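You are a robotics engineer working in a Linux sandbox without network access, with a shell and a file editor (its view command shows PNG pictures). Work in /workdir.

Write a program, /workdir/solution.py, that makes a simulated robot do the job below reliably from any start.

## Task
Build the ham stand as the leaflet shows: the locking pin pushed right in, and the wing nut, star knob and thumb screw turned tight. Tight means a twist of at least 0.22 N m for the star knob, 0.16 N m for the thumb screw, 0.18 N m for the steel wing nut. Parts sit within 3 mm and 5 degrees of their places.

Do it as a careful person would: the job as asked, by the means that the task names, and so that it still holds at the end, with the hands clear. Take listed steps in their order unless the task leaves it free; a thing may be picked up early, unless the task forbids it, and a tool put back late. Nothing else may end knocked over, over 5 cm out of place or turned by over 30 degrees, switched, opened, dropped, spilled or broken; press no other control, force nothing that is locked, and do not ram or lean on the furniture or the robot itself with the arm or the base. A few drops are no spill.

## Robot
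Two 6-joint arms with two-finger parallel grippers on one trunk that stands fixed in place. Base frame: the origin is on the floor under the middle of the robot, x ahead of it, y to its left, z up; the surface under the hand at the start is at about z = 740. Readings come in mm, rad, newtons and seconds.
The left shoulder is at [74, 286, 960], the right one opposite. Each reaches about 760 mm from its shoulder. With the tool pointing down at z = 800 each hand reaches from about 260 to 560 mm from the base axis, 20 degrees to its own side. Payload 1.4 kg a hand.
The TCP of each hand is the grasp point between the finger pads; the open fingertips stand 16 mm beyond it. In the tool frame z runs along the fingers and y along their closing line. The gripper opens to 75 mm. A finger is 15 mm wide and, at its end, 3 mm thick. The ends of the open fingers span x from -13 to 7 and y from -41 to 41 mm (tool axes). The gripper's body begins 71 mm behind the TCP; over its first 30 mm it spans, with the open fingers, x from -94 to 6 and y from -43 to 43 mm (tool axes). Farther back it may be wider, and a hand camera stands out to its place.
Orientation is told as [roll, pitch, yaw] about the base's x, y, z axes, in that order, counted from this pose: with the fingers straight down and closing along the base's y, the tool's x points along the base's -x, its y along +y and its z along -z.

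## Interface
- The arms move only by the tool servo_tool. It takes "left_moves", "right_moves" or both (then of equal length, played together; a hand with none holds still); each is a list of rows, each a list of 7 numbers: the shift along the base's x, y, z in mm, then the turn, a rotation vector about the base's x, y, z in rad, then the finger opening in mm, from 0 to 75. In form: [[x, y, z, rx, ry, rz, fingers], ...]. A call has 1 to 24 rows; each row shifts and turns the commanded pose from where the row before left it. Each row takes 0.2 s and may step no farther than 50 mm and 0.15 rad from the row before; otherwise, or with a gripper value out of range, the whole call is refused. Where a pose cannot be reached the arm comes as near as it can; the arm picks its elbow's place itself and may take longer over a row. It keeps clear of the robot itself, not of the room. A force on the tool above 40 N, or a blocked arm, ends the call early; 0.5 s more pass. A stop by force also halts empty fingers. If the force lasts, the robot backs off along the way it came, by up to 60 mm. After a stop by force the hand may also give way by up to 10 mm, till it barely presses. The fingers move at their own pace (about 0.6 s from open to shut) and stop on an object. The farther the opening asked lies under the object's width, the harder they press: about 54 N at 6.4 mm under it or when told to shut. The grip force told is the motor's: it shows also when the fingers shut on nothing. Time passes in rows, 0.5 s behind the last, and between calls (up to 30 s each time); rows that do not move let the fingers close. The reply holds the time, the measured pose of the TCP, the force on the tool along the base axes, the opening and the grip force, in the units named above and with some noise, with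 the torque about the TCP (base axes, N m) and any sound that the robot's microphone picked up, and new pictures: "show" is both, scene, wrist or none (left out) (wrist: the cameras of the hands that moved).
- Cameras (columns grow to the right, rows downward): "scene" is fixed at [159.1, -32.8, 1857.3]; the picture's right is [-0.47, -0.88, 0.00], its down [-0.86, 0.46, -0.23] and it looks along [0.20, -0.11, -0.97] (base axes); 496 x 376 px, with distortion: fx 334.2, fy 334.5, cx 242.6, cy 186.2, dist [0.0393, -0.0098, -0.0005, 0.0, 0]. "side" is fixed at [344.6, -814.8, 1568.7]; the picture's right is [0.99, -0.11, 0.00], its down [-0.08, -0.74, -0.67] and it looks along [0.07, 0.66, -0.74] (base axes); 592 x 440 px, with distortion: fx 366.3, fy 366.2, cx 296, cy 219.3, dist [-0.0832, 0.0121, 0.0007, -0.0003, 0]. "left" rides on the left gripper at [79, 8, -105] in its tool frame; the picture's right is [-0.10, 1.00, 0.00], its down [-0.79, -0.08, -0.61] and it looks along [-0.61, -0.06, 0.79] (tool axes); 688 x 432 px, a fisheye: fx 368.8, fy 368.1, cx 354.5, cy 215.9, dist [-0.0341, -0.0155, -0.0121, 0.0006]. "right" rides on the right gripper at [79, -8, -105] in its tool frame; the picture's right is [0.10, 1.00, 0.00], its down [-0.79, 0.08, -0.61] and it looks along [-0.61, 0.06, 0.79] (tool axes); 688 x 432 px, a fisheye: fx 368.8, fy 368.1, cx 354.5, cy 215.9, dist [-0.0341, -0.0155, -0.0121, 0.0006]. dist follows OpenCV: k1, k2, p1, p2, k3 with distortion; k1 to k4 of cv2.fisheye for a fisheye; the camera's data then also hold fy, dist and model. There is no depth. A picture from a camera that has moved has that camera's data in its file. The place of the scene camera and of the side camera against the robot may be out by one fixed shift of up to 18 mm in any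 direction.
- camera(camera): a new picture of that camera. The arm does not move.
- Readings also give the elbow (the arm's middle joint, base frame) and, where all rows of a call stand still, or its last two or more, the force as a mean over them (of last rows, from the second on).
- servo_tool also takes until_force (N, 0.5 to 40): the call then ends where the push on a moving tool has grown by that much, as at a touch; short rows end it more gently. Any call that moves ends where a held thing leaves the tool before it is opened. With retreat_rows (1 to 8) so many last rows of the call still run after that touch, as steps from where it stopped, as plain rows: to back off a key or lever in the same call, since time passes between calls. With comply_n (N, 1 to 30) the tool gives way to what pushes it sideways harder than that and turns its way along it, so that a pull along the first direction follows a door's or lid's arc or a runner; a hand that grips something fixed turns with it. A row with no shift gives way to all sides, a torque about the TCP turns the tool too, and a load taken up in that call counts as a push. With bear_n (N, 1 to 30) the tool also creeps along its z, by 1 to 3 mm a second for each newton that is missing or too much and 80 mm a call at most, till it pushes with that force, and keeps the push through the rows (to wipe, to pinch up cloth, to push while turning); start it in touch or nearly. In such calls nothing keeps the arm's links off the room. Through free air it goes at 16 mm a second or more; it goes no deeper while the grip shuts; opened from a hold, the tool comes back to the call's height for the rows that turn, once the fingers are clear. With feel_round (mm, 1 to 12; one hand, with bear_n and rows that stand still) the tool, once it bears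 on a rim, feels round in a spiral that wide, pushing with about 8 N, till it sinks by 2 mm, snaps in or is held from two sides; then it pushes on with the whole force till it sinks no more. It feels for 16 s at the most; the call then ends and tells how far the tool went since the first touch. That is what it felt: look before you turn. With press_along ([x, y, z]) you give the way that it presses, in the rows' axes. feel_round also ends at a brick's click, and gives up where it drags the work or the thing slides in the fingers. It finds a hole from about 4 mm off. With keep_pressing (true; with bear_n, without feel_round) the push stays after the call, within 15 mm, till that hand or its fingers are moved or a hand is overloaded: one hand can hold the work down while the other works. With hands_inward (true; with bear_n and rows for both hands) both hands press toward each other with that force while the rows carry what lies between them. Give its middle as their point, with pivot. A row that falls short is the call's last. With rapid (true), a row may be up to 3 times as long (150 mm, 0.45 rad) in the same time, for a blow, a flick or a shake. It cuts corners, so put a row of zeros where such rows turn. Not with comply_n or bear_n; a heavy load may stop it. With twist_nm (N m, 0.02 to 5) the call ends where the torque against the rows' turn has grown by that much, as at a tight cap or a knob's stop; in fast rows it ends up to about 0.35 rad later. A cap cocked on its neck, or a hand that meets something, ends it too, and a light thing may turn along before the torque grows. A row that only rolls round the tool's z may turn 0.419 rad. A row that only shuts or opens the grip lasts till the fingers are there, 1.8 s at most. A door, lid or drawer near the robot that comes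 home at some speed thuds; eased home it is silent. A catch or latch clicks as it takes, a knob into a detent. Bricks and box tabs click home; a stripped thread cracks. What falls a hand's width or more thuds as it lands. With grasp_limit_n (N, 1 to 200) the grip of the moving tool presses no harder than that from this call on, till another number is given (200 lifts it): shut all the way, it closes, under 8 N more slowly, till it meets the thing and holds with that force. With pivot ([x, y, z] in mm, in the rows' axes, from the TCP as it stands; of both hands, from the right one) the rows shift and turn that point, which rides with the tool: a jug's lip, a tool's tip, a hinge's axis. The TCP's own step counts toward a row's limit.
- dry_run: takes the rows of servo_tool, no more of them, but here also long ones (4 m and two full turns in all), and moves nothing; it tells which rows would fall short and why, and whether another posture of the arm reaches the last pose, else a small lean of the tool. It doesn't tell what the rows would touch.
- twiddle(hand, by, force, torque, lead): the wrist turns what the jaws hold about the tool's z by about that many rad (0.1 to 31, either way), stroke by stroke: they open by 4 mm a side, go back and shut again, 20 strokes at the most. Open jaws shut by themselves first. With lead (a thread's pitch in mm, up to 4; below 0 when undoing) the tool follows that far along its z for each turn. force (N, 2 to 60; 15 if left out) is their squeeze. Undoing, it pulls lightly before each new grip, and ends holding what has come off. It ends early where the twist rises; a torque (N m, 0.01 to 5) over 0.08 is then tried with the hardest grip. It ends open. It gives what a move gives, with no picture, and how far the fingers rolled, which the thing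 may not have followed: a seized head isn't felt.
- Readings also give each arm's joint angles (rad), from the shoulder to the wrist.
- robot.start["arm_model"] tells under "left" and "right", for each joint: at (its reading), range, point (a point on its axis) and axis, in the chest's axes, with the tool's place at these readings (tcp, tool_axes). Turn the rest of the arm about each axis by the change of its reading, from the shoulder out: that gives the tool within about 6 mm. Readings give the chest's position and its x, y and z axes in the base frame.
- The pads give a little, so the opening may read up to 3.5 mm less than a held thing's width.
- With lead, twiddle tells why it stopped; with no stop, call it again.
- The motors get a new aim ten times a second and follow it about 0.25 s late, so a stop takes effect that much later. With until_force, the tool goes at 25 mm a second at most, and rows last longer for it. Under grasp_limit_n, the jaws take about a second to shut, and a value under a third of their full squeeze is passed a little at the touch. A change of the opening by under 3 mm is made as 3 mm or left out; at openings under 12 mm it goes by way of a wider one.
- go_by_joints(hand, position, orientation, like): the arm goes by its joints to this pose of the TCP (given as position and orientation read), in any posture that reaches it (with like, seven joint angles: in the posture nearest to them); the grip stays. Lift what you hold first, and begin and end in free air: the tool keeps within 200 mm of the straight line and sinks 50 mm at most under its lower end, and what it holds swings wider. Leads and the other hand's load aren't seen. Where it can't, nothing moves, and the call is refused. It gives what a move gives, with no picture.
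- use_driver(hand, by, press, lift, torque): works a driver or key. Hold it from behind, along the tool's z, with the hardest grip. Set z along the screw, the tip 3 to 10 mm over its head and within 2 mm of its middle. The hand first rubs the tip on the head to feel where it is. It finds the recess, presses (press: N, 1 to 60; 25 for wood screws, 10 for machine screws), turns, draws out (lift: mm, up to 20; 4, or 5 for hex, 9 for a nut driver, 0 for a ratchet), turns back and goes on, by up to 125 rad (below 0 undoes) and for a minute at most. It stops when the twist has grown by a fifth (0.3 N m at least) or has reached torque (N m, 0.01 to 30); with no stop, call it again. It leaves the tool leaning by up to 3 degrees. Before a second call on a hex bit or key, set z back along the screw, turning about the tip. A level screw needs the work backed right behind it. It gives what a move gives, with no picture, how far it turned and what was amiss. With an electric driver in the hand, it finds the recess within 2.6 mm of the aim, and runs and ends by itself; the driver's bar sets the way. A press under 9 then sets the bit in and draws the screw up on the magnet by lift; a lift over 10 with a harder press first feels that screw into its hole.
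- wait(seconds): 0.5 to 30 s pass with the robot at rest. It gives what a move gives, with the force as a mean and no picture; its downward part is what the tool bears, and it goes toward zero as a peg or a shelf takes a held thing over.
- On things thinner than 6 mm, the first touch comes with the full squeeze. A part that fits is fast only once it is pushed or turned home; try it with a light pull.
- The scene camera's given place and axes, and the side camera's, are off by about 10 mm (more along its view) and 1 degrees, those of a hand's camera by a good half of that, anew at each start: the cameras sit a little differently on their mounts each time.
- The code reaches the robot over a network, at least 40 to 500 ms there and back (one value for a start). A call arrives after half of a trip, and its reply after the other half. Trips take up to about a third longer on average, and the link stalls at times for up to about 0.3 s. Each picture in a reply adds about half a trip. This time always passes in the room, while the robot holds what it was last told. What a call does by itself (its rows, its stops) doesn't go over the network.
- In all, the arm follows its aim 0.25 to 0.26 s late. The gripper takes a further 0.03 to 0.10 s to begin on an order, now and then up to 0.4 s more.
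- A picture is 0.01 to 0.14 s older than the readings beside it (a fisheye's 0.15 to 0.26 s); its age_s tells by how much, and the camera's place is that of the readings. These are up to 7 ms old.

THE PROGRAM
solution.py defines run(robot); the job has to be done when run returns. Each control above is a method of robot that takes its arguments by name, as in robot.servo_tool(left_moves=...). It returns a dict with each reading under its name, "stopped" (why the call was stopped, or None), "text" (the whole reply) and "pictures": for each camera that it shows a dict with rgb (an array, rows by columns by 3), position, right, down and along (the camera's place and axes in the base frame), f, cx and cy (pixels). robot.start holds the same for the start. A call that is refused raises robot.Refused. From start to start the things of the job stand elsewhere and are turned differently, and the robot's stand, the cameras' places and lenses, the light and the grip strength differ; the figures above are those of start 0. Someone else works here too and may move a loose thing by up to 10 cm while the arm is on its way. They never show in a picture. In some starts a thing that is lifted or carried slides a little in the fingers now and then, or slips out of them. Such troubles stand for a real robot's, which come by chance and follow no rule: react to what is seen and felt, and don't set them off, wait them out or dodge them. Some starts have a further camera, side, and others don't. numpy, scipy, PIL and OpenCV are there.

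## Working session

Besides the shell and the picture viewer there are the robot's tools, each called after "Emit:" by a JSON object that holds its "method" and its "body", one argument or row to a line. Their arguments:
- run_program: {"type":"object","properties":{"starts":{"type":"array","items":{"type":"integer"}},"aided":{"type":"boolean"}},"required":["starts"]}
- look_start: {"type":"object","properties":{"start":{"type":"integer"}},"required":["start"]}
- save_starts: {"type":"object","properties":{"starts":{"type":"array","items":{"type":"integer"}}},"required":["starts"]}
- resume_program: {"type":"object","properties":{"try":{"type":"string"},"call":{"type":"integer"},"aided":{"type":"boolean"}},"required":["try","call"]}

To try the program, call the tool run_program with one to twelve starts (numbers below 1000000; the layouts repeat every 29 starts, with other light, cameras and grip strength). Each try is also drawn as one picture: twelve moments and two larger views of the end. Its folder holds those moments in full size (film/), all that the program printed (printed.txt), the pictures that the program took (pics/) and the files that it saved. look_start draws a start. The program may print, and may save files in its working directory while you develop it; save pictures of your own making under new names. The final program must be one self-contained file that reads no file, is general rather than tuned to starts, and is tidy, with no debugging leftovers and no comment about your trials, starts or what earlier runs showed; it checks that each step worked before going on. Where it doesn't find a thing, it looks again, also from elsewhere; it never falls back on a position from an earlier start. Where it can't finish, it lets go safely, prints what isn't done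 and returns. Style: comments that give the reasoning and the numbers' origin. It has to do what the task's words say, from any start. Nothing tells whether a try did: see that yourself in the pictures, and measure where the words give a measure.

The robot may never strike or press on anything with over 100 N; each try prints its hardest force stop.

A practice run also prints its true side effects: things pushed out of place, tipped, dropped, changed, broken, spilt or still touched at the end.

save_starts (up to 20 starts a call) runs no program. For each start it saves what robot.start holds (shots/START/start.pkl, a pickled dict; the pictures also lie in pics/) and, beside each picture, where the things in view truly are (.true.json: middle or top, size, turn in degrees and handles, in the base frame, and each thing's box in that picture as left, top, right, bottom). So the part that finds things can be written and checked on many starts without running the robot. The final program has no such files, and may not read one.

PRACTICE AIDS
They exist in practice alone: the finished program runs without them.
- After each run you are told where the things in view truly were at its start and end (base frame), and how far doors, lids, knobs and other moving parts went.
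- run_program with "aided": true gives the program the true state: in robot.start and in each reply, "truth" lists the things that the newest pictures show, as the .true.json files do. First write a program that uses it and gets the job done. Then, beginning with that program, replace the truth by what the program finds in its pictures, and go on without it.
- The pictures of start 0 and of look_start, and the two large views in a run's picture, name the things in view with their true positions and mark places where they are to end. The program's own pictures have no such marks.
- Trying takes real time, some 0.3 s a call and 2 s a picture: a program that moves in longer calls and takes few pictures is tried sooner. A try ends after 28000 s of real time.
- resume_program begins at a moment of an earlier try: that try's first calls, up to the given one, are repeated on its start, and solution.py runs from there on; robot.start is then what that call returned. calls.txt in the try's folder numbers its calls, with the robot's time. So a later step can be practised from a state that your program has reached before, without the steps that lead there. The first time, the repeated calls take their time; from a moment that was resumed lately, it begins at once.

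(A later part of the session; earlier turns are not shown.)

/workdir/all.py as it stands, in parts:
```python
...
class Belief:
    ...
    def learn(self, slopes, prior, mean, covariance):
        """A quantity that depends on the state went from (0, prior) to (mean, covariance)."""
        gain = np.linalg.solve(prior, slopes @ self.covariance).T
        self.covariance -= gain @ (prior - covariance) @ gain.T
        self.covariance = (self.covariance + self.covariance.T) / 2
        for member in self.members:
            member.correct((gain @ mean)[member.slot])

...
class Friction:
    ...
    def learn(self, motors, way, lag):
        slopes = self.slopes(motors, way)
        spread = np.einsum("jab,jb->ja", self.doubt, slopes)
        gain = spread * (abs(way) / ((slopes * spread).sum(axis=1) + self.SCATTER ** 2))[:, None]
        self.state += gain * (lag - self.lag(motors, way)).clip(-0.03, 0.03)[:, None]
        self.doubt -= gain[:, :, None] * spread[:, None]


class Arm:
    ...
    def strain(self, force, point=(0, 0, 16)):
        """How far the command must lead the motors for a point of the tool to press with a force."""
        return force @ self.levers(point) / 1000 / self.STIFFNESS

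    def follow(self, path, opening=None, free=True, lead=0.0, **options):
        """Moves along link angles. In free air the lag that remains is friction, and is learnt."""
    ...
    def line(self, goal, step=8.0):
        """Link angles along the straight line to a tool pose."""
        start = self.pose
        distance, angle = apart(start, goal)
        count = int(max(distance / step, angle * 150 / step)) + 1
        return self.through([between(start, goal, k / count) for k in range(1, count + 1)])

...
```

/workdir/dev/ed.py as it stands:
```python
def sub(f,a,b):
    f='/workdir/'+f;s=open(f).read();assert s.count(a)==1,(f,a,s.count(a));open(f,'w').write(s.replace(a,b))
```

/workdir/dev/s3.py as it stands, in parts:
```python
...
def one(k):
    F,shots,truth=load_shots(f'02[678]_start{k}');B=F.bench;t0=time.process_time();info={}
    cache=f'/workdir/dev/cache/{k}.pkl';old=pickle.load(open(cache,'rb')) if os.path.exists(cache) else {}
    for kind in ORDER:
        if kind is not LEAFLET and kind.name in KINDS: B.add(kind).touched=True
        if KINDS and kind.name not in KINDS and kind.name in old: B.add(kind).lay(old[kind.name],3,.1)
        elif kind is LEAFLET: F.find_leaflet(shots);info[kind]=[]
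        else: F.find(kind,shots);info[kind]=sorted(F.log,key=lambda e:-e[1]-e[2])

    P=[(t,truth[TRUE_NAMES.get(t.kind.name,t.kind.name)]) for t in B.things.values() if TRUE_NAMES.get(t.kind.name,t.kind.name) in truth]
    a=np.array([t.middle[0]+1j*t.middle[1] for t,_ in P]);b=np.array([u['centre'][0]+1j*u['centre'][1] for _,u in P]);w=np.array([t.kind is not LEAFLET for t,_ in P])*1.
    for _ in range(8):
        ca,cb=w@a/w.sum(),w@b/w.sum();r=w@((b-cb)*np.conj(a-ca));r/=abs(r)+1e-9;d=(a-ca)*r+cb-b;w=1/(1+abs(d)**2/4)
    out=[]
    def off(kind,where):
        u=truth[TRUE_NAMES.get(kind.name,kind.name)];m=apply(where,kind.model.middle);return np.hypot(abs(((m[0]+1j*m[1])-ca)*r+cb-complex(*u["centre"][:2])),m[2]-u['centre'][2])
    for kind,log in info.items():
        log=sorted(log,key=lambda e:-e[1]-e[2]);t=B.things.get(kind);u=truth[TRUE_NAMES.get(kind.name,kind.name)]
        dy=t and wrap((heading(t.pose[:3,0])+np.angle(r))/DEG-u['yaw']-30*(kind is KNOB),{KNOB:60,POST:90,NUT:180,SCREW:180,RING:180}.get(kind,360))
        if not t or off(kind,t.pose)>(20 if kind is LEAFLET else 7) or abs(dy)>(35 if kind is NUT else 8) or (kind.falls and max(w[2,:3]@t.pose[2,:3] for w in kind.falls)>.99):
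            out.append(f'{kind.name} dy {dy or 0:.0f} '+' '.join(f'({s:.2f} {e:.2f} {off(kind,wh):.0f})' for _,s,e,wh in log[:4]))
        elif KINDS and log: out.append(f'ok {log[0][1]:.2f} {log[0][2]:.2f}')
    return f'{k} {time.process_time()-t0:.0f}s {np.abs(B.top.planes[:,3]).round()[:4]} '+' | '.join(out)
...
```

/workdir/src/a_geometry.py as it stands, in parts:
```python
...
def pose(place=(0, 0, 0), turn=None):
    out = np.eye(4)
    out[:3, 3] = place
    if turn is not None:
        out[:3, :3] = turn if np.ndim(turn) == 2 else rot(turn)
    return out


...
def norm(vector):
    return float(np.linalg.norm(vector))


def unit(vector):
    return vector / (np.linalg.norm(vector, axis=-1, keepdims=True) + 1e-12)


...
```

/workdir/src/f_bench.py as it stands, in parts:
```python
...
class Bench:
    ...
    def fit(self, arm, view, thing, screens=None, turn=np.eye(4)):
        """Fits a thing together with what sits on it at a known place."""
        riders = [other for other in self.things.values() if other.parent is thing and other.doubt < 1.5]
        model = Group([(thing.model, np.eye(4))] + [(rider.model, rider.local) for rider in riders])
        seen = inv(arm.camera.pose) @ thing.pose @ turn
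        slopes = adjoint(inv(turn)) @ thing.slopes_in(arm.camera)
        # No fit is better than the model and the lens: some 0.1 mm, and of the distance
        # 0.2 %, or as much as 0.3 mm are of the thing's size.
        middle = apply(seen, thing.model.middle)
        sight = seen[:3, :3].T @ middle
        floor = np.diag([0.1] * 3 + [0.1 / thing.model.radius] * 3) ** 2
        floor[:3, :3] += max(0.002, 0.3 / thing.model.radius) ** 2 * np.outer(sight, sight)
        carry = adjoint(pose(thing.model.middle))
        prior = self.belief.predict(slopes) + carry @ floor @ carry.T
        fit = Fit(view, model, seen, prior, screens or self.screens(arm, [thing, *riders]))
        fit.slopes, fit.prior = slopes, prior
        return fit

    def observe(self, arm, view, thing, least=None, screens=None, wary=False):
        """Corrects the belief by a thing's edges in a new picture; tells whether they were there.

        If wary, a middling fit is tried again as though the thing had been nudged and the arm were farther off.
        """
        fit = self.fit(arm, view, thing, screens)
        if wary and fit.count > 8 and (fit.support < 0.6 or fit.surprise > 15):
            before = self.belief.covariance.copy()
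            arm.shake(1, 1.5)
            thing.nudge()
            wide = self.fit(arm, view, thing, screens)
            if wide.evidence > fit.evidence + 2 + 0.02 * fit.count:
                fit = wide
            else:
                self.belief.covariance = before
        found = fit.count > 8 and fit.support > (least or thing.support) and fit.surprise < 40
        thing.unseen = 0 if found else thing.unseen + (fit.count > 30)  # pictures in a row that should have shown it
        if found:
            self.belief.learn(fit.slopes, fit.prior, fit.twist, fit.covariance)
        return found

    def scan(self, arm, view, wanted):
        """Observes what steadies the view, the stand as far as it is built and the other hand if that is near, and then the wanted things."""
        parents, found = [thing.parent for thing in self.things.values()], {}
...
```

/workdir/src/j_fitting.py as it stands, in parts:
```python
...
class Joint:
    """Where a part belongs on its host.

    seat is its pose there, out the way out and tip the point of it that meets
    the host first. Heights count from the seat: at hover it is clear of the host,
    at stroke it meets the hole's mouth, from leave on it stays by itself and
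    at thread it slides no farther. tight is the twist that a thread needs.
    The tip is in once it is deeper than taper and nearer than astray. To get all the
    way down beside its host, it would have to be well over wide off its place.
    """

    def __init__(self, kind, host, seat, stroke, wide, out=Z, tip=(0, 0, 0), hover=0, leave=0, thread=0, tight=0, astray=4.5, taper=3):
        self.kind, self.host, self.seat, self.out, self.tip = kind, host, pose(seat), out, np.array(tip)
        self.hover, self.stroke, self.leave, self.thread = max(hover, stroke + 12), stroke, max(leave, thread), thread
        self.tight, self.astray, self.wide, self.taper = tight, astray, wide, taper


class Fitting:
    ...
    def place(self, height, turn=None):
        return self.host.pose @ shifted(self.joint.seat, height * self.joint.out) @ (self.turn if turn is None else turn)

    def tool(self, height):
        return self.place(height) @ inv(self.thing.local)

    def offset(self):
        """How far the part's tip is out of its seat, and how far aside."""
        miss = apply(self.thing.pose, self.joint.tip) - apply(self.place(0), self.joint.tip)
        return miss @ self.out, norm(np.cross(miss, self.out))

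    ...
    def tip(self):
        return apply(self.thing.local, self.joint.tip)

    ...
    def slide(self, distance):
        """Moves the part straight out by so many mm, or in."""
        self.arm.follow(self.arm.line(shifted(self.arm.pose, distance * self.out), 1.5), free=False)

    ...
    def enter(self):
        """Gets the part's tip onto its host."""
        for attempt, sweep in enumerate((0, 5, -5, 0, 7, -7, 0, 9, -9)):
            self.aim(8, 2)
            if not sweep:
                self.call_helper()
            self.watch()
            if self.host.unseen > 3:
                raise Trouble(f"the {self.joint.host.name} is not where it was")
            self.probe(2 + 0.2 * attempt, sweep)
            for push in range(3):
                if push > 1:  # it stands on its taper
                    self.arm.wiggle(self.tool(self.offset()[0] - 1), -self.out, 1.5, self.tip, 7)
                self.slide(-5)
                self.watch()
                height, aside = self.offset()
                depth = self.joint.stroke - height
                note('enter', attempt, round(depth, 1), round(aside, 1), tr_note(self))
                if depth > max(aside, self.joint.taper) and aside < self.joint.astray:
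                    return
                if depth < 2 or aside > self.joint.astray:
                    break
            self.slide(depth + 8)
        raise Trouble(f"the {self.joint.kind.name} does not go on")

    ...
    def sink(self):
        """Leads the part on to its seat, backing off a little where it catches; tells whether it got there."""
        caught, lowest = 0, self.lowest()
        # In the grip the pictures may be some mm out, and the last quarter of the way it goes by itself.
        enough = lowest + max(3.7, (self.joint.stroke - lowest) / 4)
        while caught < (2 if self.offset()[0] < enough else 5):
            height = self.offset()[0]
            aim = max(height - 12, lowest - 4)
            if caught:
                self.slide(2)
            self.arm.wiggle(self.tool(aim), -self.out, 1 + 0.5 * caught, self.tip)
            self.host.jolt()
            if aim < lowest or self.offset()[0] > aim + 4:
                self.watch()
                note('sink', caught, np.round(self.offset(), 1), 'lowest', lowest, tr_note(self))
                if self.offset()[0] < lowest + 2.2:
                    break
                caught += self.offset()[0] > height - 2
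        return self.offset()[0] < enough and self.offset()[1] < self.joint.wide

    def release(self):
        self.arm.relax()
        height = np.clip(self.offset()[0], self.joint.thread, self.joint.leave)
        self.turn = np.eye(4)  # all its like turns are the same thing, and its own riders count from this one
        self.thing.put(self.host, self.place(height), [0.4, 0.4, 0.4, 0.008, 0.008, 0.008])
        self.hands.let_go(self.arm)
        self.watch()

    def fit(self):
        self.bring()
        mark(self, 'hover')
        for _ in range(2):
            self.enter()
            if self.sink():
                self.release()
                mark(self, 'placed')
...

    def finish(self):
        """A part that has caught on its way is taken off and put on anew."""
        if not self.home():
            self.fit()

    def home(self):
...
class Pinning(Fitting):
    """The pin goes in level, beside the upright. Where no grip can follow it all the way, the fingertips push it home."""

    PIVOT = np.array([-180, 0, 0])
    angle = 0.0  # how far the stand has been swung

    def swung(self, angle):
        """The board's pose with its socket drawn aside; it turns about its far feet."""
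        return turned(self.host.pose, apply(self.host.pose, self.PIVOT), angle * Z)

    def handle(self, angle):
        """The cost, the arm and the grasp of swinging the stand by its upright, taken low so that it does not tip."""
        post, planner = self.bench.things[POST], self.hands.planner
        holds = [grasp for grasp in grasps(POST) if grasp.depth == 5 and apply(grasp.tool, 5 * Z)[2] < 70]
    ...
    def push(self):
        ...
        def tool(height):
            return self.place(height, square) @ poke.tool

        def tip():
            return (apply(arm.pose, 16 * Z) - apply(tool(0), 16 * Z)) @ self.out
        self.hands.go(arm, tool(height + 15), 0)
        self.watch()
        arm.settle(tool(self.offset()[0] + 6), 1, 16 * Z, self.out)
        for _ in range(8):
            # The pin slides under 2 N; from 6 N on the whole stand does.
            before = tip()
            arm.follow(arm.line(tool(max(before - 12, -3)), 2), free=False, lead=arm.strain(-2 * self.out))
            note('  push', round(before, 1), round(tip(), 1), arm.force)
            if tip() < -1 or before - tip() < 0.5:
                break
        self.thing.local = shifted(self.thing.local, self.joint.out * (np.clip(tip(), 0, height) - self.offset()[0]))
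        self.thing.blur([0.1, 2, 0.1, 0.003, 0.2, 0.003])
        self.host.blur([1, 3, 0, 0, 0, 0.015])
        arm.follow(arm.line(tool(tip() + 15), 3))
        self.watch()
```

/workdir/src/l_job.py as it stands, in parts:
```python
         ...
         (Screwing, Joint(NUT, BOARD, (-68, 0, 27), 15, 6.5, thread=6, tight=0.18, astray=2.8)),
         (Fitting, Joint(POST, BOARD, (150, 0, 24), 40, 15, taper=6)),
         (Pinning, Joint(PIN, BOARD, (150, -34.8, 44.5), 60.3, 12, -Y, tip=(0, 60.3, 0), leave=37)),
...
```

```bash
cd /workdir && python - <<'E'
import sys
sys.path.insert(0,'/workdir/dev')
from ed import sub
# A: pin
sub('src/j_fitting.py','''    angle = 0.0  # how far the stand has been swung
''','''    angle, pushed = 0.0, False  # how far the stand has been swung, and whether the pin has had its push
''')
sub('src/j_fitting.py','''    def finish(self):
        for _ in range(3):
            if not super().home():
                self.push()
''','''    def release(self):
        super().release()
        self.pushed = False

    def home(self):
        """The pictures may be 4 mm out; but under a push it can only catch from 10 mm on, with its tip at the socket's far wall."""
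        return self.offset()[0] < (6 if self.pushed else 2.5)

    def finish(self):
        """A grip leaves it up to 2 mm out, so it is pushed in any case."""
        for _ in range(3):
            self.push()
            if self.home():
                break
''')
sub('src/j_fitting.py','''            arm.follow(arm.line(tool(max(before - 12, -3)), 2), free=False, lead=arm.strain(-2 * self.out))
''','''            arm.follow(arm.line(tool(max(before - 12, -4)), 2), free=False, lead=arm.strain(-2 * self.out))
''')
sub('src/j_fitting.py','''            if tip() < -1 or before - tip() < 0.5:
                break
''','''            if tip() < -2.5 or before - tip() < 0.5:
                break
        self.pushed = True
''')
# C: upright entry
sub('src/j_fitting.py','''    The tip is in once it is deeper than taper and nearer than astray. To get all the
    way down beside its host, it would have to be well over wide off its place.
''','''    Between the two depths of taper the tip stands on its chamfer; deeper and nearer than astray,
    it is in. To get all the way down beside its host, it would have to be well over wide off its place.
''')
sub('src/j_fitting.py','''leave=0, thread=0, tight=0, astray=4.5, taper=3):''','''leave=0, thread=0, tight=0,
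                 astray=4.5, taper=(2, 3)):''')
sub('src/j_fitting.py','''            for push in range(3):
                if push > 1:  # it stands on its taper
''','''            for push in range(5):
                if push > 1:  # it stands on its chamfer
''')
sub('src/j_fitting.py','''                if depth > max(aside, self.joint.taper) and aside < self.joint.astray:
                    return
                if depth < 2 or aside > self.joint.astray:
''','''                if depth > max(aside, self.joint.taper[1]) and aside < self.joint.astray:
                    return
                if depth < self.joint.taper[0] or aside > self.joint.astray:
''')
sub('src/l_job.py','40, 15, taper=6))','40, 15, astray=7, taper=(0.5, 6)))')
# D: line up when caught
sub('src/j_fitting.py','''"""Leads the part on to its seat, backing off a little where it catches; tells whether it got there."""''','''"""Leads the part on to its seat, backing off and lining up where it catches; tells whether it got there."""''')
sub('src/j_fitting.py','''                self.slide(2)
''','''                self.arm.follow(self.arm.line(self.tool(height + 2), 1.5), free=False)
''')
# B: slides
sub('src/f_bench.py','''        fit.slopes, fit.prior = slopes, prior
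        return fit
''','''        fit.slopes, fit.prior, fit.turn = slopes, prior, turn
        return fit

    def slides(self, thing):
        """Shifts by which a big thing may have slid down between the pads while its long edges match all the same."""
        yield 0 * Z
        for arm in self.arms:
            if arm.held is thing and not thing.kind.small:
                across = arm.pose[:3, 1]
                yield from np.outer((12, 24, 36), unit(np.cross(across, np.cross(across, Z))) @ thing.pose[:3, :3])
''')
sub('src/f_bench.py','''            wide = self.fit(arm, view, thing, screens)
''','''            wide = max((self.fit(arm, view, thing, screens, pose(slide)) for slide in self.slides(thing)),
                       key=lambda fit: fit.evidence - norm(fit.turn[:3, 3]) / 3)
''')
sub('src/f_bench.py','''            self.belief.learn(fit.slopes, fit.prior, fit.twist, fit.covariance)
        return found
''','''            self.belief.learn(fit.slopes, fit.prior, fit.twist, fit.covariance)
            if fit.turn[:3, 3].any():
                thing.local = thing.local @ fit.turn
        return found
''')
E
diff -r src old/src_071 | grep -c "^<"; sed -n 47,57p dev/rec.py; grep -n "def unit" -A4 src/a_geometry.py; cat src/g_search.py
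```

```text
40
def spy(B,verbose=True):
    o=Bench.fit;robot=B.left.robot
    def fit(arm,view,thing,screens=None,turn=np.eye(4)):
        f=o(B,arm,view,thing,screens,turn);m=thing.model.middle;d=norm(apply(from_twist(f.twist),m)-m)
        nm=f'fing{round(2*thing.opening)/2}' if isinstance(thing,Arm) else thing.kind.name
        txt=f'{arm.name[0]}{len(robot.log)-1}:{"fing" if isinstance(thing,Arm) else nm[-4:]} {f.support:.2f}/{f.count:.0f}/{f.surprise:.0f} d{d:.1f}/{norm(f.twist[3:])/DEG:.1f}'
        NOTES.append((len(robot.log)-1,arm.name,nm,f.seen,txt,inv(arm.camera.local),arm.opening))
        if verbose: print('   ',txt)
        return f
    B.fit=fit
_vi=View.__init__
98:def unit(vector):
99-    return vector / (np.linalg.norm(vector, axis=-1, keepdims=True) + 1e-12)
100-
101-
102-def wrap(angle, period=2 * np.pi):


# ------------------------------------------------------------------ finding things

def ramp(values, low, high):
    return ((values - low) / (high - low)).clip(0, 1)


class Shot:
    """A picture with the state of the arm that took it, kept for searching."""

    def __init__(self, arm, view):
        self.arm, self.view, self.state = arm, view, (arm.motors, arm.slack)
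        hand = inv(arm.camera.local)
        self.screens = [(arm.model, hand, 1.5), (PALM, hand, 1.5)]
        self.clear = ~(self.cover(*self.screens[0][:2]) | self.cover(*self.screens[1][:2]))
        self.camera = arm.camera.pose

    @contextlib.contextmanager
    def revisit(self):
        """Thinks of the arm as it stood for this picture."""
        arm = self.arm
        now, (arm.motors, arm.slack) = (arm.motors, arm.slack), self.state
        arm.shake()
        yield
        arm.motors, arm.slack = now
        arm.shake()

    def cover(self, model, seen):
        """The pixels that a model covers, with a rim of 3 px."""
        mask = np.zeros(self.view.rgb.shape[:2], np.uint8)
        for solid in model.solids:
            ends = solid.points[[edge[:2] for edge in solid.edges]]
            points = apply(seen, np.linspace(ends[:, 0], ends[:, 1], 9).reshape(-1, 3))
            points = points[points[:, 2] > 5]
            if len(points):
                cv2.fillConvexPoly(mask, cv2.convexHull(self.view.project(points).astype(np.int32)), 1)
        return cv2.dilate(mask, np.ones((7, 7), np.uint8)) > 0

    def at(self, image, points):
        """Values of an image at a grid of points of the room, and whether each is in view."""
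        pixels = self.view.project(apply(inv(self.camera), points))
        return sample(image, pixels), self.view.inside(pixels) & (sample(self.clear.astype(np.uint8), pixels) > 0)

    def colours(self, green):
        """How wooden, steely and dark each pixel is against the table's green.

        Red over green exceeds the table's by 0.15 on steel and 0.45 on wood;
        green over blue by 0.4 on wood; the knob is a third as bright.
        """
        light, red, yellow = np.moveaxis(self.view.channels - green, 2, 0)
        wood = ramp(red, 0.15, 0.3) * ramp(yellow, 0.05, 0.2)
        dark = ramp(-light, 0.6, 0.95) * (1 - wood)
        return {"wood": wood, "dark": dark, "steel": ramp(red, 0.04, 0.11) * (1 - wood) * (1 - dark)}


def level_grid(low, high, cell, height):
    x, y = np.meshgrid(np.arange(low[0], high[0], cell), np.arange(low[1], high[1], cell), indexing="ij")
    return np.dstack([x, y, np.full(x.shape, height)])


class Finder:
    """Searches the table for things by colour and shape, and confirms them by their edges."""

    # Inward swing, reach, pitch and inward turn of the hand for a round of pictures. Together
    # they show each spot of the table at least twice; 1000 mm up the hand passes over everything.
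    ROUND = [(60, 300, 0, -70), (45, 250, 10, -35), (25, 380, 10, 10), (-15, 350, 10, 105),
             (0, 300, 10, -20), (-15, 350, 0, -70)]

    def __init__(self, bench):
        self.bench, self.green = bench, {}

    def station(self, arm, swing, reach, pitch, turn, height=1000):
        yaw = -arm.side * swing * DEG
        place = (60 + reach * np.cos(yaw), 300 * arm.side + reach * np.sin(yaw), height)
        return arm.solve(tool_pose(place, yaw, pitch * DEG) @ yawed(arm.side * turn * DEG))[0]

    def park(self, arm):
        """Folds an arm away at its side, as far out as the wall allows."""
        goals = np.array([self.station(arm, swing, 220, 10, 0, 1020) for swing in (-22, -12, 0, 10)])
        goal = goals[self.bench.clearance(arm, goals, OPEN, self.bench.arms).clip(max=12).argmax()]
        if abs(arm.joints - goal).max() > 0.1:
            self.bench.travel(arm, goal)

    def round(self):
        shots = []
        for arm in self.bench.arms:
            self.park(self.bench.other(arm))
            for station in self.ROUND:
                with contextlib.suppress(Trouble):
                    self.bench.travel(arm, self.station(arm, *station), 0, 15)  # shut fingers hide the least
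                    shots.append(Shot(arm, arm.look()))
        return shots

    def calibrate(self):
        """Finds the board and learns the arms' errors from it; gives the pictures."""
        bench, shots = self.bench, self.round()
        self.find_table(shots)
        self.find_board(shots)
        for arm in bench.arms[::-1]:
            self.park(bench.other(arm))
            for _ in range(5):
                with contextlib.suppress(Trouble):
                    bench.travel(arm, self.telling_view(arm))
                    view = arm.look()
                    bench.observe(arm, view, bench.things[BOARD])
                    shots.append(Shot(arm, view))
        for shot in shots:
            with shot.revisit():
                shot.camera = shot.arm.camera.pose
        self.find_table(shots)
        return shots

    def survey(self, shots):
        self.find_leaflet(shots)
        for kind in (HOLDER, ARM, POST, PIN, RING, REST, KNOB, NUT, SCREW):
            if not self.find(kind, shots) and kind is POST:  # it is too tall to go lower without knowing where
                raise Trouble("the upright is not found")
        self.bench.floor = FLOOR

    def find_table(self, shots):
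        """The table's colour in each camera, and where that colour ends."""
        grid = level_grid((100, -900), (1100, 900), 8, TABLE)
        votes = np.zeros(grid.shape[:2])
        for arm in self.bench.arms:
            seen = [(shot, *shot.at(shot.view.channels, grid)) for shot in shots if shot.arm is arm]
            # Nothing else there has so little red in it as the table.
            middle = (abs(grid[..., :2] - (450, 0)) < (250, 450)).all(axis=-1)
            colours = np.vstack([values[ok & middle] for _, values, ok in seen])
            self.green[arm] = np.median(colours[colours[:, 1] < np.percentile(colours[:, 1], 60)], axis=0)
            for shot, values, ok in seen:
                votes += ok * np.where(abs(values - self.green[arm])[..., 1:].max(axis=-1) < 0.07, 1, -1)
        # Narrow bits of green elsewhere are worn away; the 16 mm that this takes off the top are given back, less 6.
        patches = cv2.connectedComponents(cv2.erode((votes > 0).astype(np.uint8), np.ones((5, 5), np.uint8)))[1]
        sizes = np.bincount(patches[patches > 0])  # board and leaflet may cut the green in two
        cells = grid[sizes[patches] > 0.1 * sizes.max()]
        middle, size, angle = cv2.minAreaRect(np.float32(cells[:, :2]))
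        corners = cv2.boxPoints((middle, (size[0] + 20, size[1] + 20), angle))
        self.bench.top = Solid([(*corner, z) for corner in corners for z in (0, 2000)])

    def find_leaflet(self, shots):
        """It stands on a patch of table that no picture shows, facing the robot; green shows before and beside it."""
        grid, board = level_grid((100, -900), (1100, 900), 8, TABLE), self.bench.things[BOARD]
        free = np.zeros(grid.shape[:2])
        for shot in shots:
            values, ok = shot.at(shot.view.channels, grid)
            free = np.maximum(free, ok & (abs(values - self.green[shot.arm])[..., 1:].max(axis=-1) < 0.07))
        free[BOARD.model.distance(apply(inv(board.pose), grid + 10 * Z)) < 8] = 0.5
        found = []
        for yaw in np.arange(-135, -45, 2) * DEG:
            x, y, _ = np.moveaxis(apply(yawed(-yaw), level_grid((-320, -320), (321, 321), 8, 0)), -1, 0)
            inside = (abs(x) < 206) & (y > 4) & (y < 190)
            before, beside = (abs(x) < 210) & (abs(y + 12) < 10), (abs(abs(x) - 225) < 12) & (abs(y - 40) < 50)
            scores = cv2.filter2D(free, -1, sum(sign * part / part.sum() for sign, part in ((-2, inside), (1, before), (1, beside))))
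            found.append((scores.max(), yawed(yaw, grid.reshape(-1, 3)[scores.argmax()])))
        score, where = max(found, key=lambda entry: entry[0])
        if score > 1:  # of 2
            # Its edges place it within 8 mm. As it is only kept clear of, it is taken to stand that much nearer.
            where = self.weigh(LEAFLET, where, shots, [10, 10, 1.5, 0.005, 0.005, 0.06])[1]
            self.bench.add(LEAFLET).lay(where @ pose(-8 * Y), 8, 0.03)

    def find_board(self, shots):
        bench = self.bench
        guess = self.candidates(BOARD, self.paint(BOARD, shots))[0][1]
        shots = sorted(shots, key=lambda shot: -self.share(shot, BOARD, guess))
        # Before they are calibrated, the cameras are up to 20 mm and some degrees off.
        ends = [self.weigh(BOARD, guess @ turn, shots, [10, 10, 8, 0.03, 0.03, 0.04]) for turn in BOARD.alike]
        board = bench.add(BOARD)
        bench.table.blur([15, 15, 0, 0, 0, 0.04], guess)
        board.lay(max(ends, key=lambda end: end[0])[1], 0.1, 0.0005)
        count = 0
        for shot in shots:
            if self.share(shot, BOARD, board.pose) > 0.3:
                with shot.revisit():
                    count += bench.observe(shot.arm, shot.view, board, 0.5, shot.screens)
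        if count < 3:
            raise Trouble("the board is not found")

    def telling_view(self, arm):
        """Link angles that show the board and at which the arm's pose is least sure."""
        bench, board = self.bench, self.bench.things[BOARD]
        joints = bench.rng.uniform([-0.4, -0.8, 0.7, -0.6, 0.6, -1.8], [1.1, 1.0, 2.4, 1.4, 2.5, 1.8], (3000, 6))
        tools = forward(arm.side, joints)[0]
        seen = apply(inv(tools @ arm.camera.local), board.middle[None])[:, 0]
        # The middle of the picture's free half lies 16 degrees above its centre.
        good = (unit(seen) @ (0, -0.28, 0.96) > 0.95) & (seen[:, 2] < 480) & (tools[:, 0, 3] < 520)
        joints = joints[good & (arm.solve(tools)[1] > 0.08)][:60]
        joints = joints[bench.clearance(arm, joints, arm.opening) > 20]
        if not len(joints):
            raise Trouble("no view of the board")
        doubts = []
        for angles in joints:
            slopes = arm.features(angles, np.sign(arm.joints - angles))[:, :-6]
            doubt = slopes @ bench.belief.covariance[arm.slot, arm.slot][:-6, :-6] @ slopes.T
            lever = np.diag([1, 1, 1, 150, 150, 150]) @ jacobian(arm.side, angles)
            doubts.append(np.trace(lever @ doubt @ lever.T))
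        return joints[np.argmax(doubts)]

    def viewpoints(self, arm, points, used=(), rise=55 * DEG, ignore=(), others=(None,)):
        """(cost, link angles) of the best place for a camera to see some points from, if there is one.

        It is near, about rise above level, far in angle from the camera places already used,
        and clear of the other arm at each of some link angles and openings.
        """
        bench, rng, count, middle = self.bench, self.bench.rng, 9000, np.mean(points, axis=0)
        high, around = rng.normal(rise, 0.3, count).clip(0.1, 1.5), rng.uniform(0, 2 * np.pi, count)
        ways = np.column_stack([np.cos(high) * np.cos(around), np.cos(high) * np.sin(around), np.sin(high)])
        least = 130 + 1.2 * np.linalg.norm(points - middle, axis=1).max()
        distance = least + rng.exponential(60, count)
        right = unit(np.cross(ways, rng.normal(size=(count, 3))))
        cameras = np.tile(np.eye(4), (count, 1, 1))
        # The part of the picture that the fingers leave free lies 17 degrees above its centre.
        cameras[:, :3, :3] = np.stack([right, np.cross(right, ways), -ways], axis=-1) @ rot(-17 * DEG * X)
        cameras[:, :3, 3] = middle + ways * distance[:, None]
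        joints, reach = arm.solve(cameras @ inv(arm.camera.local))
        costs = (distance - least) / 60 + 2 * abs(high - rise) + 0.05 / reach.clip(0.01) + 0.3 * abs(joints - arm.joints).max(axis=1)
        for place in used:
            costs += 4 * (ways @ unit(place - middle)).clip(0) ** 4
        order = [k for k in np.argsort(costs) if reach[k] > 0.08]
        other = bench.other(arm)
        screens = [(thing.model, thing.pose) for thing in bench.things.values() if thing not in ignore]
        screens.append((hand_body(round(other.opening)), other.pose))
        links, best = LINK_SHARES @ forward(other.side, other.joints)[1], (np.inf, None)
        while order and costs[order[0]] < best[0]:
            free, order = np.array(order[:200]), order[200:]
            for posture in others:
                free = free[bench.clearance(arm, joints[free], 0, others=posture) > 22] if len(free) else free
            for k in free[costs[free] < best[0]]:
                eye = cameras[k, :3, 3]
                hidden = np.any([model.hides(apply(inv(where), eye), apply(inv(where), points)) for model, where in screens], axis=0)
                behind = (cdist(np.linspace(eye, middle, 12), links) < LINK_RADII).any()
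                best = min(best, (costs[k] + 8 * max(hidden.mean(), behind), joints[k]), key=lambda entry: entry[0])
        return best

    def close_looks(self, points, count, ignore=(), rise=50 * DEG, before=()):
        """Pictures of some points from near by, each from another side than those before."""
        bench, shots = self.bench, []
        for _ in range(count + 2):
            used = [shot.camera[:3, 3] for shot in (*before, *shots)]
            options = [(*self.viewpoints(arm, points, used, rise, ignore), arm) for arm in bench.arms if not arm.held]
            _, joints, arm = min(options, key=lambda option: option[0])
            with contextlib.suppress(Trouble):
                if joints is not None:
                    self.park(bench.other(arm))
                    bench.travel(arm, joints, 0)
                    view = arm.look()
                    bench.scan(arm, view, ())
                    shots.append(Shot(arm, view))
            if len(shots) == count:
                break
        return shots

    def locate(self, thing):
        """Makes sure of where a loose thing lies: it looks where the thing was, then round there, then all over the table."""
        was, wrong, floor = thing.middle, [], self.bench.floor
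        if not thing.lost and self.confirm(thing):
            return
        for near in [was[2] > TABLE, False] * 2:  # a thing that has never been seen has no place to look at
            # Till the thing is found the hands keep above its full height.
            for arm in self.bench.arms:
                self.park(arm)
            self.bench.floor = max(floor, TABLE + min(2 * thing.model.radius, 190))
            try:
                shots = self.close_looks(was + box(both(80), both(80), (0,)), 3, (thing,), 65 * DEG) if near else self.round()
            finally:
                self.bench.floor = floor
            for _ in range(2):
                if self.find(thing.kind, shots, was[:2] + [[-220], [220]] if near else None, wrong):
                    if self.confirm(thing):
                        return
                    wrong.append(thing.middle)
        raise Trouble(f"the {thing.kind.name} is not found")

    def confirm(self, thing):
        """Close looks tell whether a thing is about where it is believed to be, and how it lies there."""
        kind = thing.kind
        shots = self.close_looks(apply(thing.pose, kind.skin), 2, (thing,))
        reach = kind.model.radius + 20
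        if not self.find(kind, shots, thing.middle[:2] + [[-reach], [reach]], believed=[thing.pose]):
            return False
        if kind is POST:  # its cross hole shows only from low down
            foot = kind.skin[kind.skin[:, 2] < 40]
            shots += self.close_looks(apply(thing.pose, foot), 1, (thing,), 20 * DEG)
        evidence, count = np.zeros(len(kind.alike)), 0
        for shot in shots:
            with shot.revisit():
                count += self.bench.observe(shot.arm, shot.view, thing)
                evidence += [self.bench.fit(shot.arm, shot.view, thing, turn=turn).evidence for turn in kind.alike]
        note('confirm', kind.name, count, len(shots), evidence.round(1))
        if evidence.argmax():
            thing.lay(thing.pose @ kind.alike[evidence.argmax()], 2, 2 / kind.model.radius)
        return count >= min(len(shots), 2)

    def share(self, shot, kind, where):
        return shot.at(shot.view.channels, apply(where, kind.skin)[None])[1].mean()

    def best_shots(self, kind, where, shots, count=3):
        middle = apply(where, kind.model.middle)
        return sorted(shots, key=lambda shot: -self.share(shot, kind, where) / norm(shot.camera[:3, 3] - middle))[:count]

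    def paint(self, kind, shots):
        """For each picture, where it has a thing's colour, and where that counts: what a known thing explains says nothing."""
        images = {}
        for shot in shots:
            colours = shot.colours(self.green[shot.arm])
            known = np.zeros(shot.clear.shape, np.float32)
            for other in self.bench.others(kind):
                covered = shot.cover(other.model, inv(shot.camera) @ other.pose)
                known = np.maximum(known, covered * (colours["wood"] if other.kind.colour == "wood" else 1))
            images[shot] = np.dstack([colours[kind.colour], 1 - known]).astype(np.float32)
        return images

    def read(self, shot, image, grid):
        """A painted picture's colour at some points, and how far it counts: not where they are seen against floor or wall."""
        (values, ok), eye = shot.at(image, grid), shot.camera[:3, 3]
        behind = eye + (grid - eye) * (TABLE - eye[2]) / (grid[..., 2:] - eye[2]).clip(max=-1)
        return values[..., 0], values[..., 1] * (ok & (self.bench.top.distance(behind) < 0))

    def ways(self, kind):
        """How a thing may lie on the table, and how on the board. Once it has been touched it may have fallen anyhow."""
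        if kind not in self.bench.things or not self.bench.things[kind].touched:
            return kind.rests + kind.perches, []
        return kind.rests + kind.perches + kind.falls, [shifted(way, 24 * Z) for way in kind.rests + kind.falls if kind.small]

    def over_board(self, points):
        return (abs(apply(inv(self.bench.things[BOARD].pose), points)[..., :2]) < (200, 80)).all(axis=-1)

    def candidates(self, kind, images, area=None):
        """Poses at which the thing's colour fills its cross-sections and ends at their rims, best first."""
        bounds = np.percentile(self.bench.top.points[:, :2], (0, 100), axis=0)
        low, high = bounds if area is None else np.clip(area, *bounds)
        cell = float(np.clip(kind.model.radius / 18, 2.5, 8))
        pad = int((kind.model.radius + 30) / cell)
        yaws = np.linspace(0, 2 * np.pi, int(np.clip(kind.model.radius / 2, 24, 72)), endpoint=False)
        rng, found, (ways, raised) = np.random.default_rng(0), [], self.ways(kind)
        for index, rest in enumerate(ways + raised[:1]):
            rest = shifted(rest, -apply(rest, kind.model.middle) * (1, 1, 0))
            levels = []
            for height in np.percentile(apply(rest, kind.skin)[:, 2], [15, 50, 85]) - 1:
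                grid, total, weight = level_grid(low, high, cell, height), 0.02, 0.3
                for shot, image in images.items():
                    colour, trust = self.read(shot, image, grid)
                    trust *= 300 ** 2 / ((grid - shot.camera[:3, 3]) ** 2).sum(axis=-1)
                    total, weight = total + trust * colour, weight + trust
                local = level_grid((-pad * cell,) * 2, (pad * cell,) * 2, cell, height)
                inside = kind.model.gap(apply(inv(rest), local)) < 1.5
                away = cv2.distanceTransform((~inside).astype(np.uint8), cv2.DIST_L2, 3) * cell
                rim = (away > cell) & (away < 8 + 2 * cell)
                levels.append((np.pad((total / weight) ** 1.5, 2 * pad, constant_values=0.2).astype(np.float32),
                               [rng.permutation(local[part])[:70] for part in (inside, rim)]))
            # Only spots with much of the colour about them are worth all the turns.
            size = 2 * int(0.4 * kind.model.radius / cell) + 3
            dense = cv2.blur(sum(level for level, _ in levels), (size, size))[2 * pad:-2 * pad, 2 * pad:-2 * pad]
            dense -= 0.7 * cv2.blur(dense, (3 * size, 3 * size))
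            if index == len(ways):
                dense -= 9 * ~self.over_board(grid)
            i, j = np.unravel_index(np.argsort(-dense, axis=None)[:2500], dense.shape)
            scores = np.zeros((len(yaws), len(i)))
            for score, yaw in zip(scores, yaws):
                for level, parts in levels:
                    for sign, points in zip((1, -1), parts):
                        steps = np.round(apply(yawed(yaw), points)[:, :2] / cell).astype(int) + 2 * pad
                        cells = (i * level.shape[1] + j)[:, None] + steps @ (level.shape[1], 1)
                        score += sign * level.ravel()[cells].mean(axis=1) / len(levels)
            for _ in range(5):
                k, n = np.unravel_index(scores.argmax(), scores.shape)
                found.append((scores[k, n], yawed(yaws[k], grid[i[n], j[n]] * (1, 1, 0)) @ rest))
                near = np.hypot(i - i[n], j - j[n]) * cell < 0.3 * kind.model.radius + 8
                scores[np.outer(self.twins(kind, rest, yaws, yaws[k]) | kind.small, near)] = -1
        return sorted(found, key=lambda entry: -entry[0])

    def overlaps(self, kind, poses, shot, image, cell, reach):
        """How well the outlines of some poses cover the thing's colour in a picture (0 to 1), for each shift on the table.

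        Gives also the share of each pose that the picture shows.
        """
        eye, middle, points = shot.camera[:3, 3], apply(poses[0], kind.model.middle), apply(poses, kind.cloud)
        shown = np.ones(points.shape[:2], bool)
        for other in self.bench.others(kind):
            back = inv(other.pose)
            shown[shown] = ~other.model.hides(apply(back, eye), apply(back, points[shown]))
        # Outline and colour are both cast onto the level through the thing's middle.
        flat = eye + (points - eye) * (middle[2] - eye[2]) / (points[..., 2:] - eye[2]).clip(max=-20)
        cells = ((flat - middle)[..., :2] / cell).round().astype(int).clip(-60, 60)
        half = abs(cells).max() + 6
        size = (half + reach + 0.5) * cell
        colour, trust = self.read(shot, image, level_grid(middle[:2] - size + cell / 2, middle[:2] + size, cell, middle[2]))
        # Steel differs from the table only where it mirrors the room above, and not the table itself.
        rays, normals = unit(points - eye), kind.normals @ np.swapaxes(poses[:, :3, :3], 1, 2)
        facing = (rays * normals).sum(axis=-1)
        bright = (facing < 0) & (rays[..., 2] > 2 * facing * normals[..., 2]) | (kind.colour != "steel")

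        def draw(some):
            masks = np.zeros((len(poses), 2 * half + 1, 2 * half + 1), np.float32)
            masks[(np.nonzero(some)[0], *(cells[some] + half).T)] = 1
            return np.array([cv2.morphologyEx(mask, cv2.MORPH_CLOSE, np.ones((3, 3))) for mask in masks])
        masks, halos = draw(shown & bright), np.array([cv2.dilate(mask, np.ones((13, 13))) - mask for mask in draw(shown)])
        common, own, stray = (np.tensordot(shapes, sliding_window_view(layer, shapes.shape[1:]), ((1, 2), (2, 3)))
                              for shapes, layer in ((masks, trust * colour), (masks, trust), (halos, trust * colour)))
        return common / (own + stray + 5), shown.mean(axis=1) * own[:, reach, reach] / (masks.sum(axis=(1, 2)) + 1)

    def silhouettes(self, kind, guess, images):
        """Poses near a guess whose outlines match the pictures, best first."""
        cell, found = kind.model.radius / 14, []
        reach, slip = int(6 + 8 / cell), 2 * round(4 / cell) + 1  # the cameras' places disagree by up to 4 mm
        yaws, shots = np.arange(0, 360, 10) * DEG, self.best_shots(kind, guess, images, 4)
        ways, raised = self.ways(kind)
        for rest in raised if raised and self.over_board(apply(guess, kind.model.middle)) else ways:
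            rest = shifted(rest, -apply(rest, kind.model.middle) * (1, 1, 0))
            poses = np.array([yawed(yaw, apply(guess, kind.model.middle) * (1, 1, 0)) @ rest for yaw in yaws])
            total, weight = 0, 0.2
            for shot in shots:
                maps, shares = self.overlaps(kind, poses, shot, images[shot], cell, reach)
                maps = 0.9 * maximum_filter(maps, (1, slip, slip)) + 0.1 * maps
                total, weight = total + maps * shares[:, None, None], weight + shares[:, None, None]
            scores = total / weight
            for _ in range(2):
                k, i, j = np.unravel_index(scores.argmax(), scores.shape)
                found.append((scores[k, i, j], shifted(poses[k], cell * np.array([i - reach, j - reach, 0]))))
                scores[self.twins(kind, rest, yaws, yaws[k])] = 0
        least = max(0.3, 0.75 * max(score for score, _ in found))
        return [(score, where) for score, where in found if score > least]

    def twins(self, kind, rest, yaws, yaw):
        """Which turns of a thing on the table are much the same as this one."""
        twins = [yawed(yaw) @ rest @ turn @ inv(rest) for turn in kind.same]
        return np.any([abs(wrap(yaws - heading(twin[:3, 0]))) < 0.7 for twin in twins if twin[2, 2] > 0.9], axis=0)

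    def vacant(self, kind, where):
        """Whether a pose leaves the known things their room."""
        skin = apply(where, kind.skin)
        return all((other.model.gap(apply(inv(other.pose), skin)) < -3).mean() < 0.1 for other in self.bench.others(kind))

    def weigh(self, kind, where, shots, sigma=None):
        """Fits a guess in the three best pictures; gives the evidence and the mean of the fitted poses."""
        middle = apply(where, kind.model.middle)
        size = max(kind.model.radius / 70, 1)
        root = adjoint(inv(where) @ pose(middle)) * (sigma or [3 * size, 3 * size, 1.5, 0.012, 0.012, 0.12 / size])
        fits = []
        for shot in self.best_shots(kind, where, shots):
            back = inv(shot.camera)
            screens = shot.screens + [(other.model, back @ other.pose, -0.3) for other in self.bench.others(kind)]
            fits.append(Fit(shot.view, kind.model, back @ where, root @ root.T, screens))
        weights = np.array([max(fit.evidence, 0) + 1e-3 for fit in fits])
        moved = where @ from_twist(weights @ [fit.twist for fit in fits] / weights.sum())
        turn = rotvec(moved[:3, :3] @ where[:3, :3].T)[2]
        where = shifted(turned(where, middle, turn * Z), (apply(moved, kind.model.middle) - middle) * (1, 1, 0))
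        return sum(fit.evidence for fit in fits) / max(sum(fit.count for fit in fits), 10), where

    def find(self, kind, shots, area=None, wrong=(), believed=()):
        """Looks for a thing in some pictures, except at places known to be wrong, and if it is there believes so."""
        if not shots:
            return False
        images, tried = self.paint(kind, shots), list(wrong)
        # Colour and edges together score 0.7 or more on a small thing and under 0.4 elsewhere; on a big one over 0.3 and under 0.15.
        best, answer, self.log = 0.45 if kind.small else 0.2, None, []
        candidates = self.candidates(kind, images, area)
        for score, guess in [(max(candidates[0][0], 0.05), where) for where in believed] + candidates:
            place = apply(guess, kind.model.middle)
            if kind.small and (best > 0.65 or len(tried) > len(wrong) + 8):
                break
            if score < 0.05 or any(norm((place - other)[:2]) < 12 for other in tried):
                continue
            if kind.small:  # cross-sections tell where it is, but not how it lies
                tried.append(place)
                guesses = self.silhouettes(kind, guess, images)
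            else:
                guesses = [(score, guess)] * bool(score > 0.5 * candidates[0][0])
            for (score, guess), turn in itertools.product(guesses, kind.alike):
                evidence, where = self.weigh(kind, guess @ turn, shots)
                self.log.append((kind, score, evidence, where))
                if evidence + score > best and self.vacant(kind, where):
                    best, answer = evidence + score, where
        if answer is not None:
            self.bench.add(kind).lay(answer, 3, min(4 / kind.model.radius, 0.15))
        return answer is not None
```

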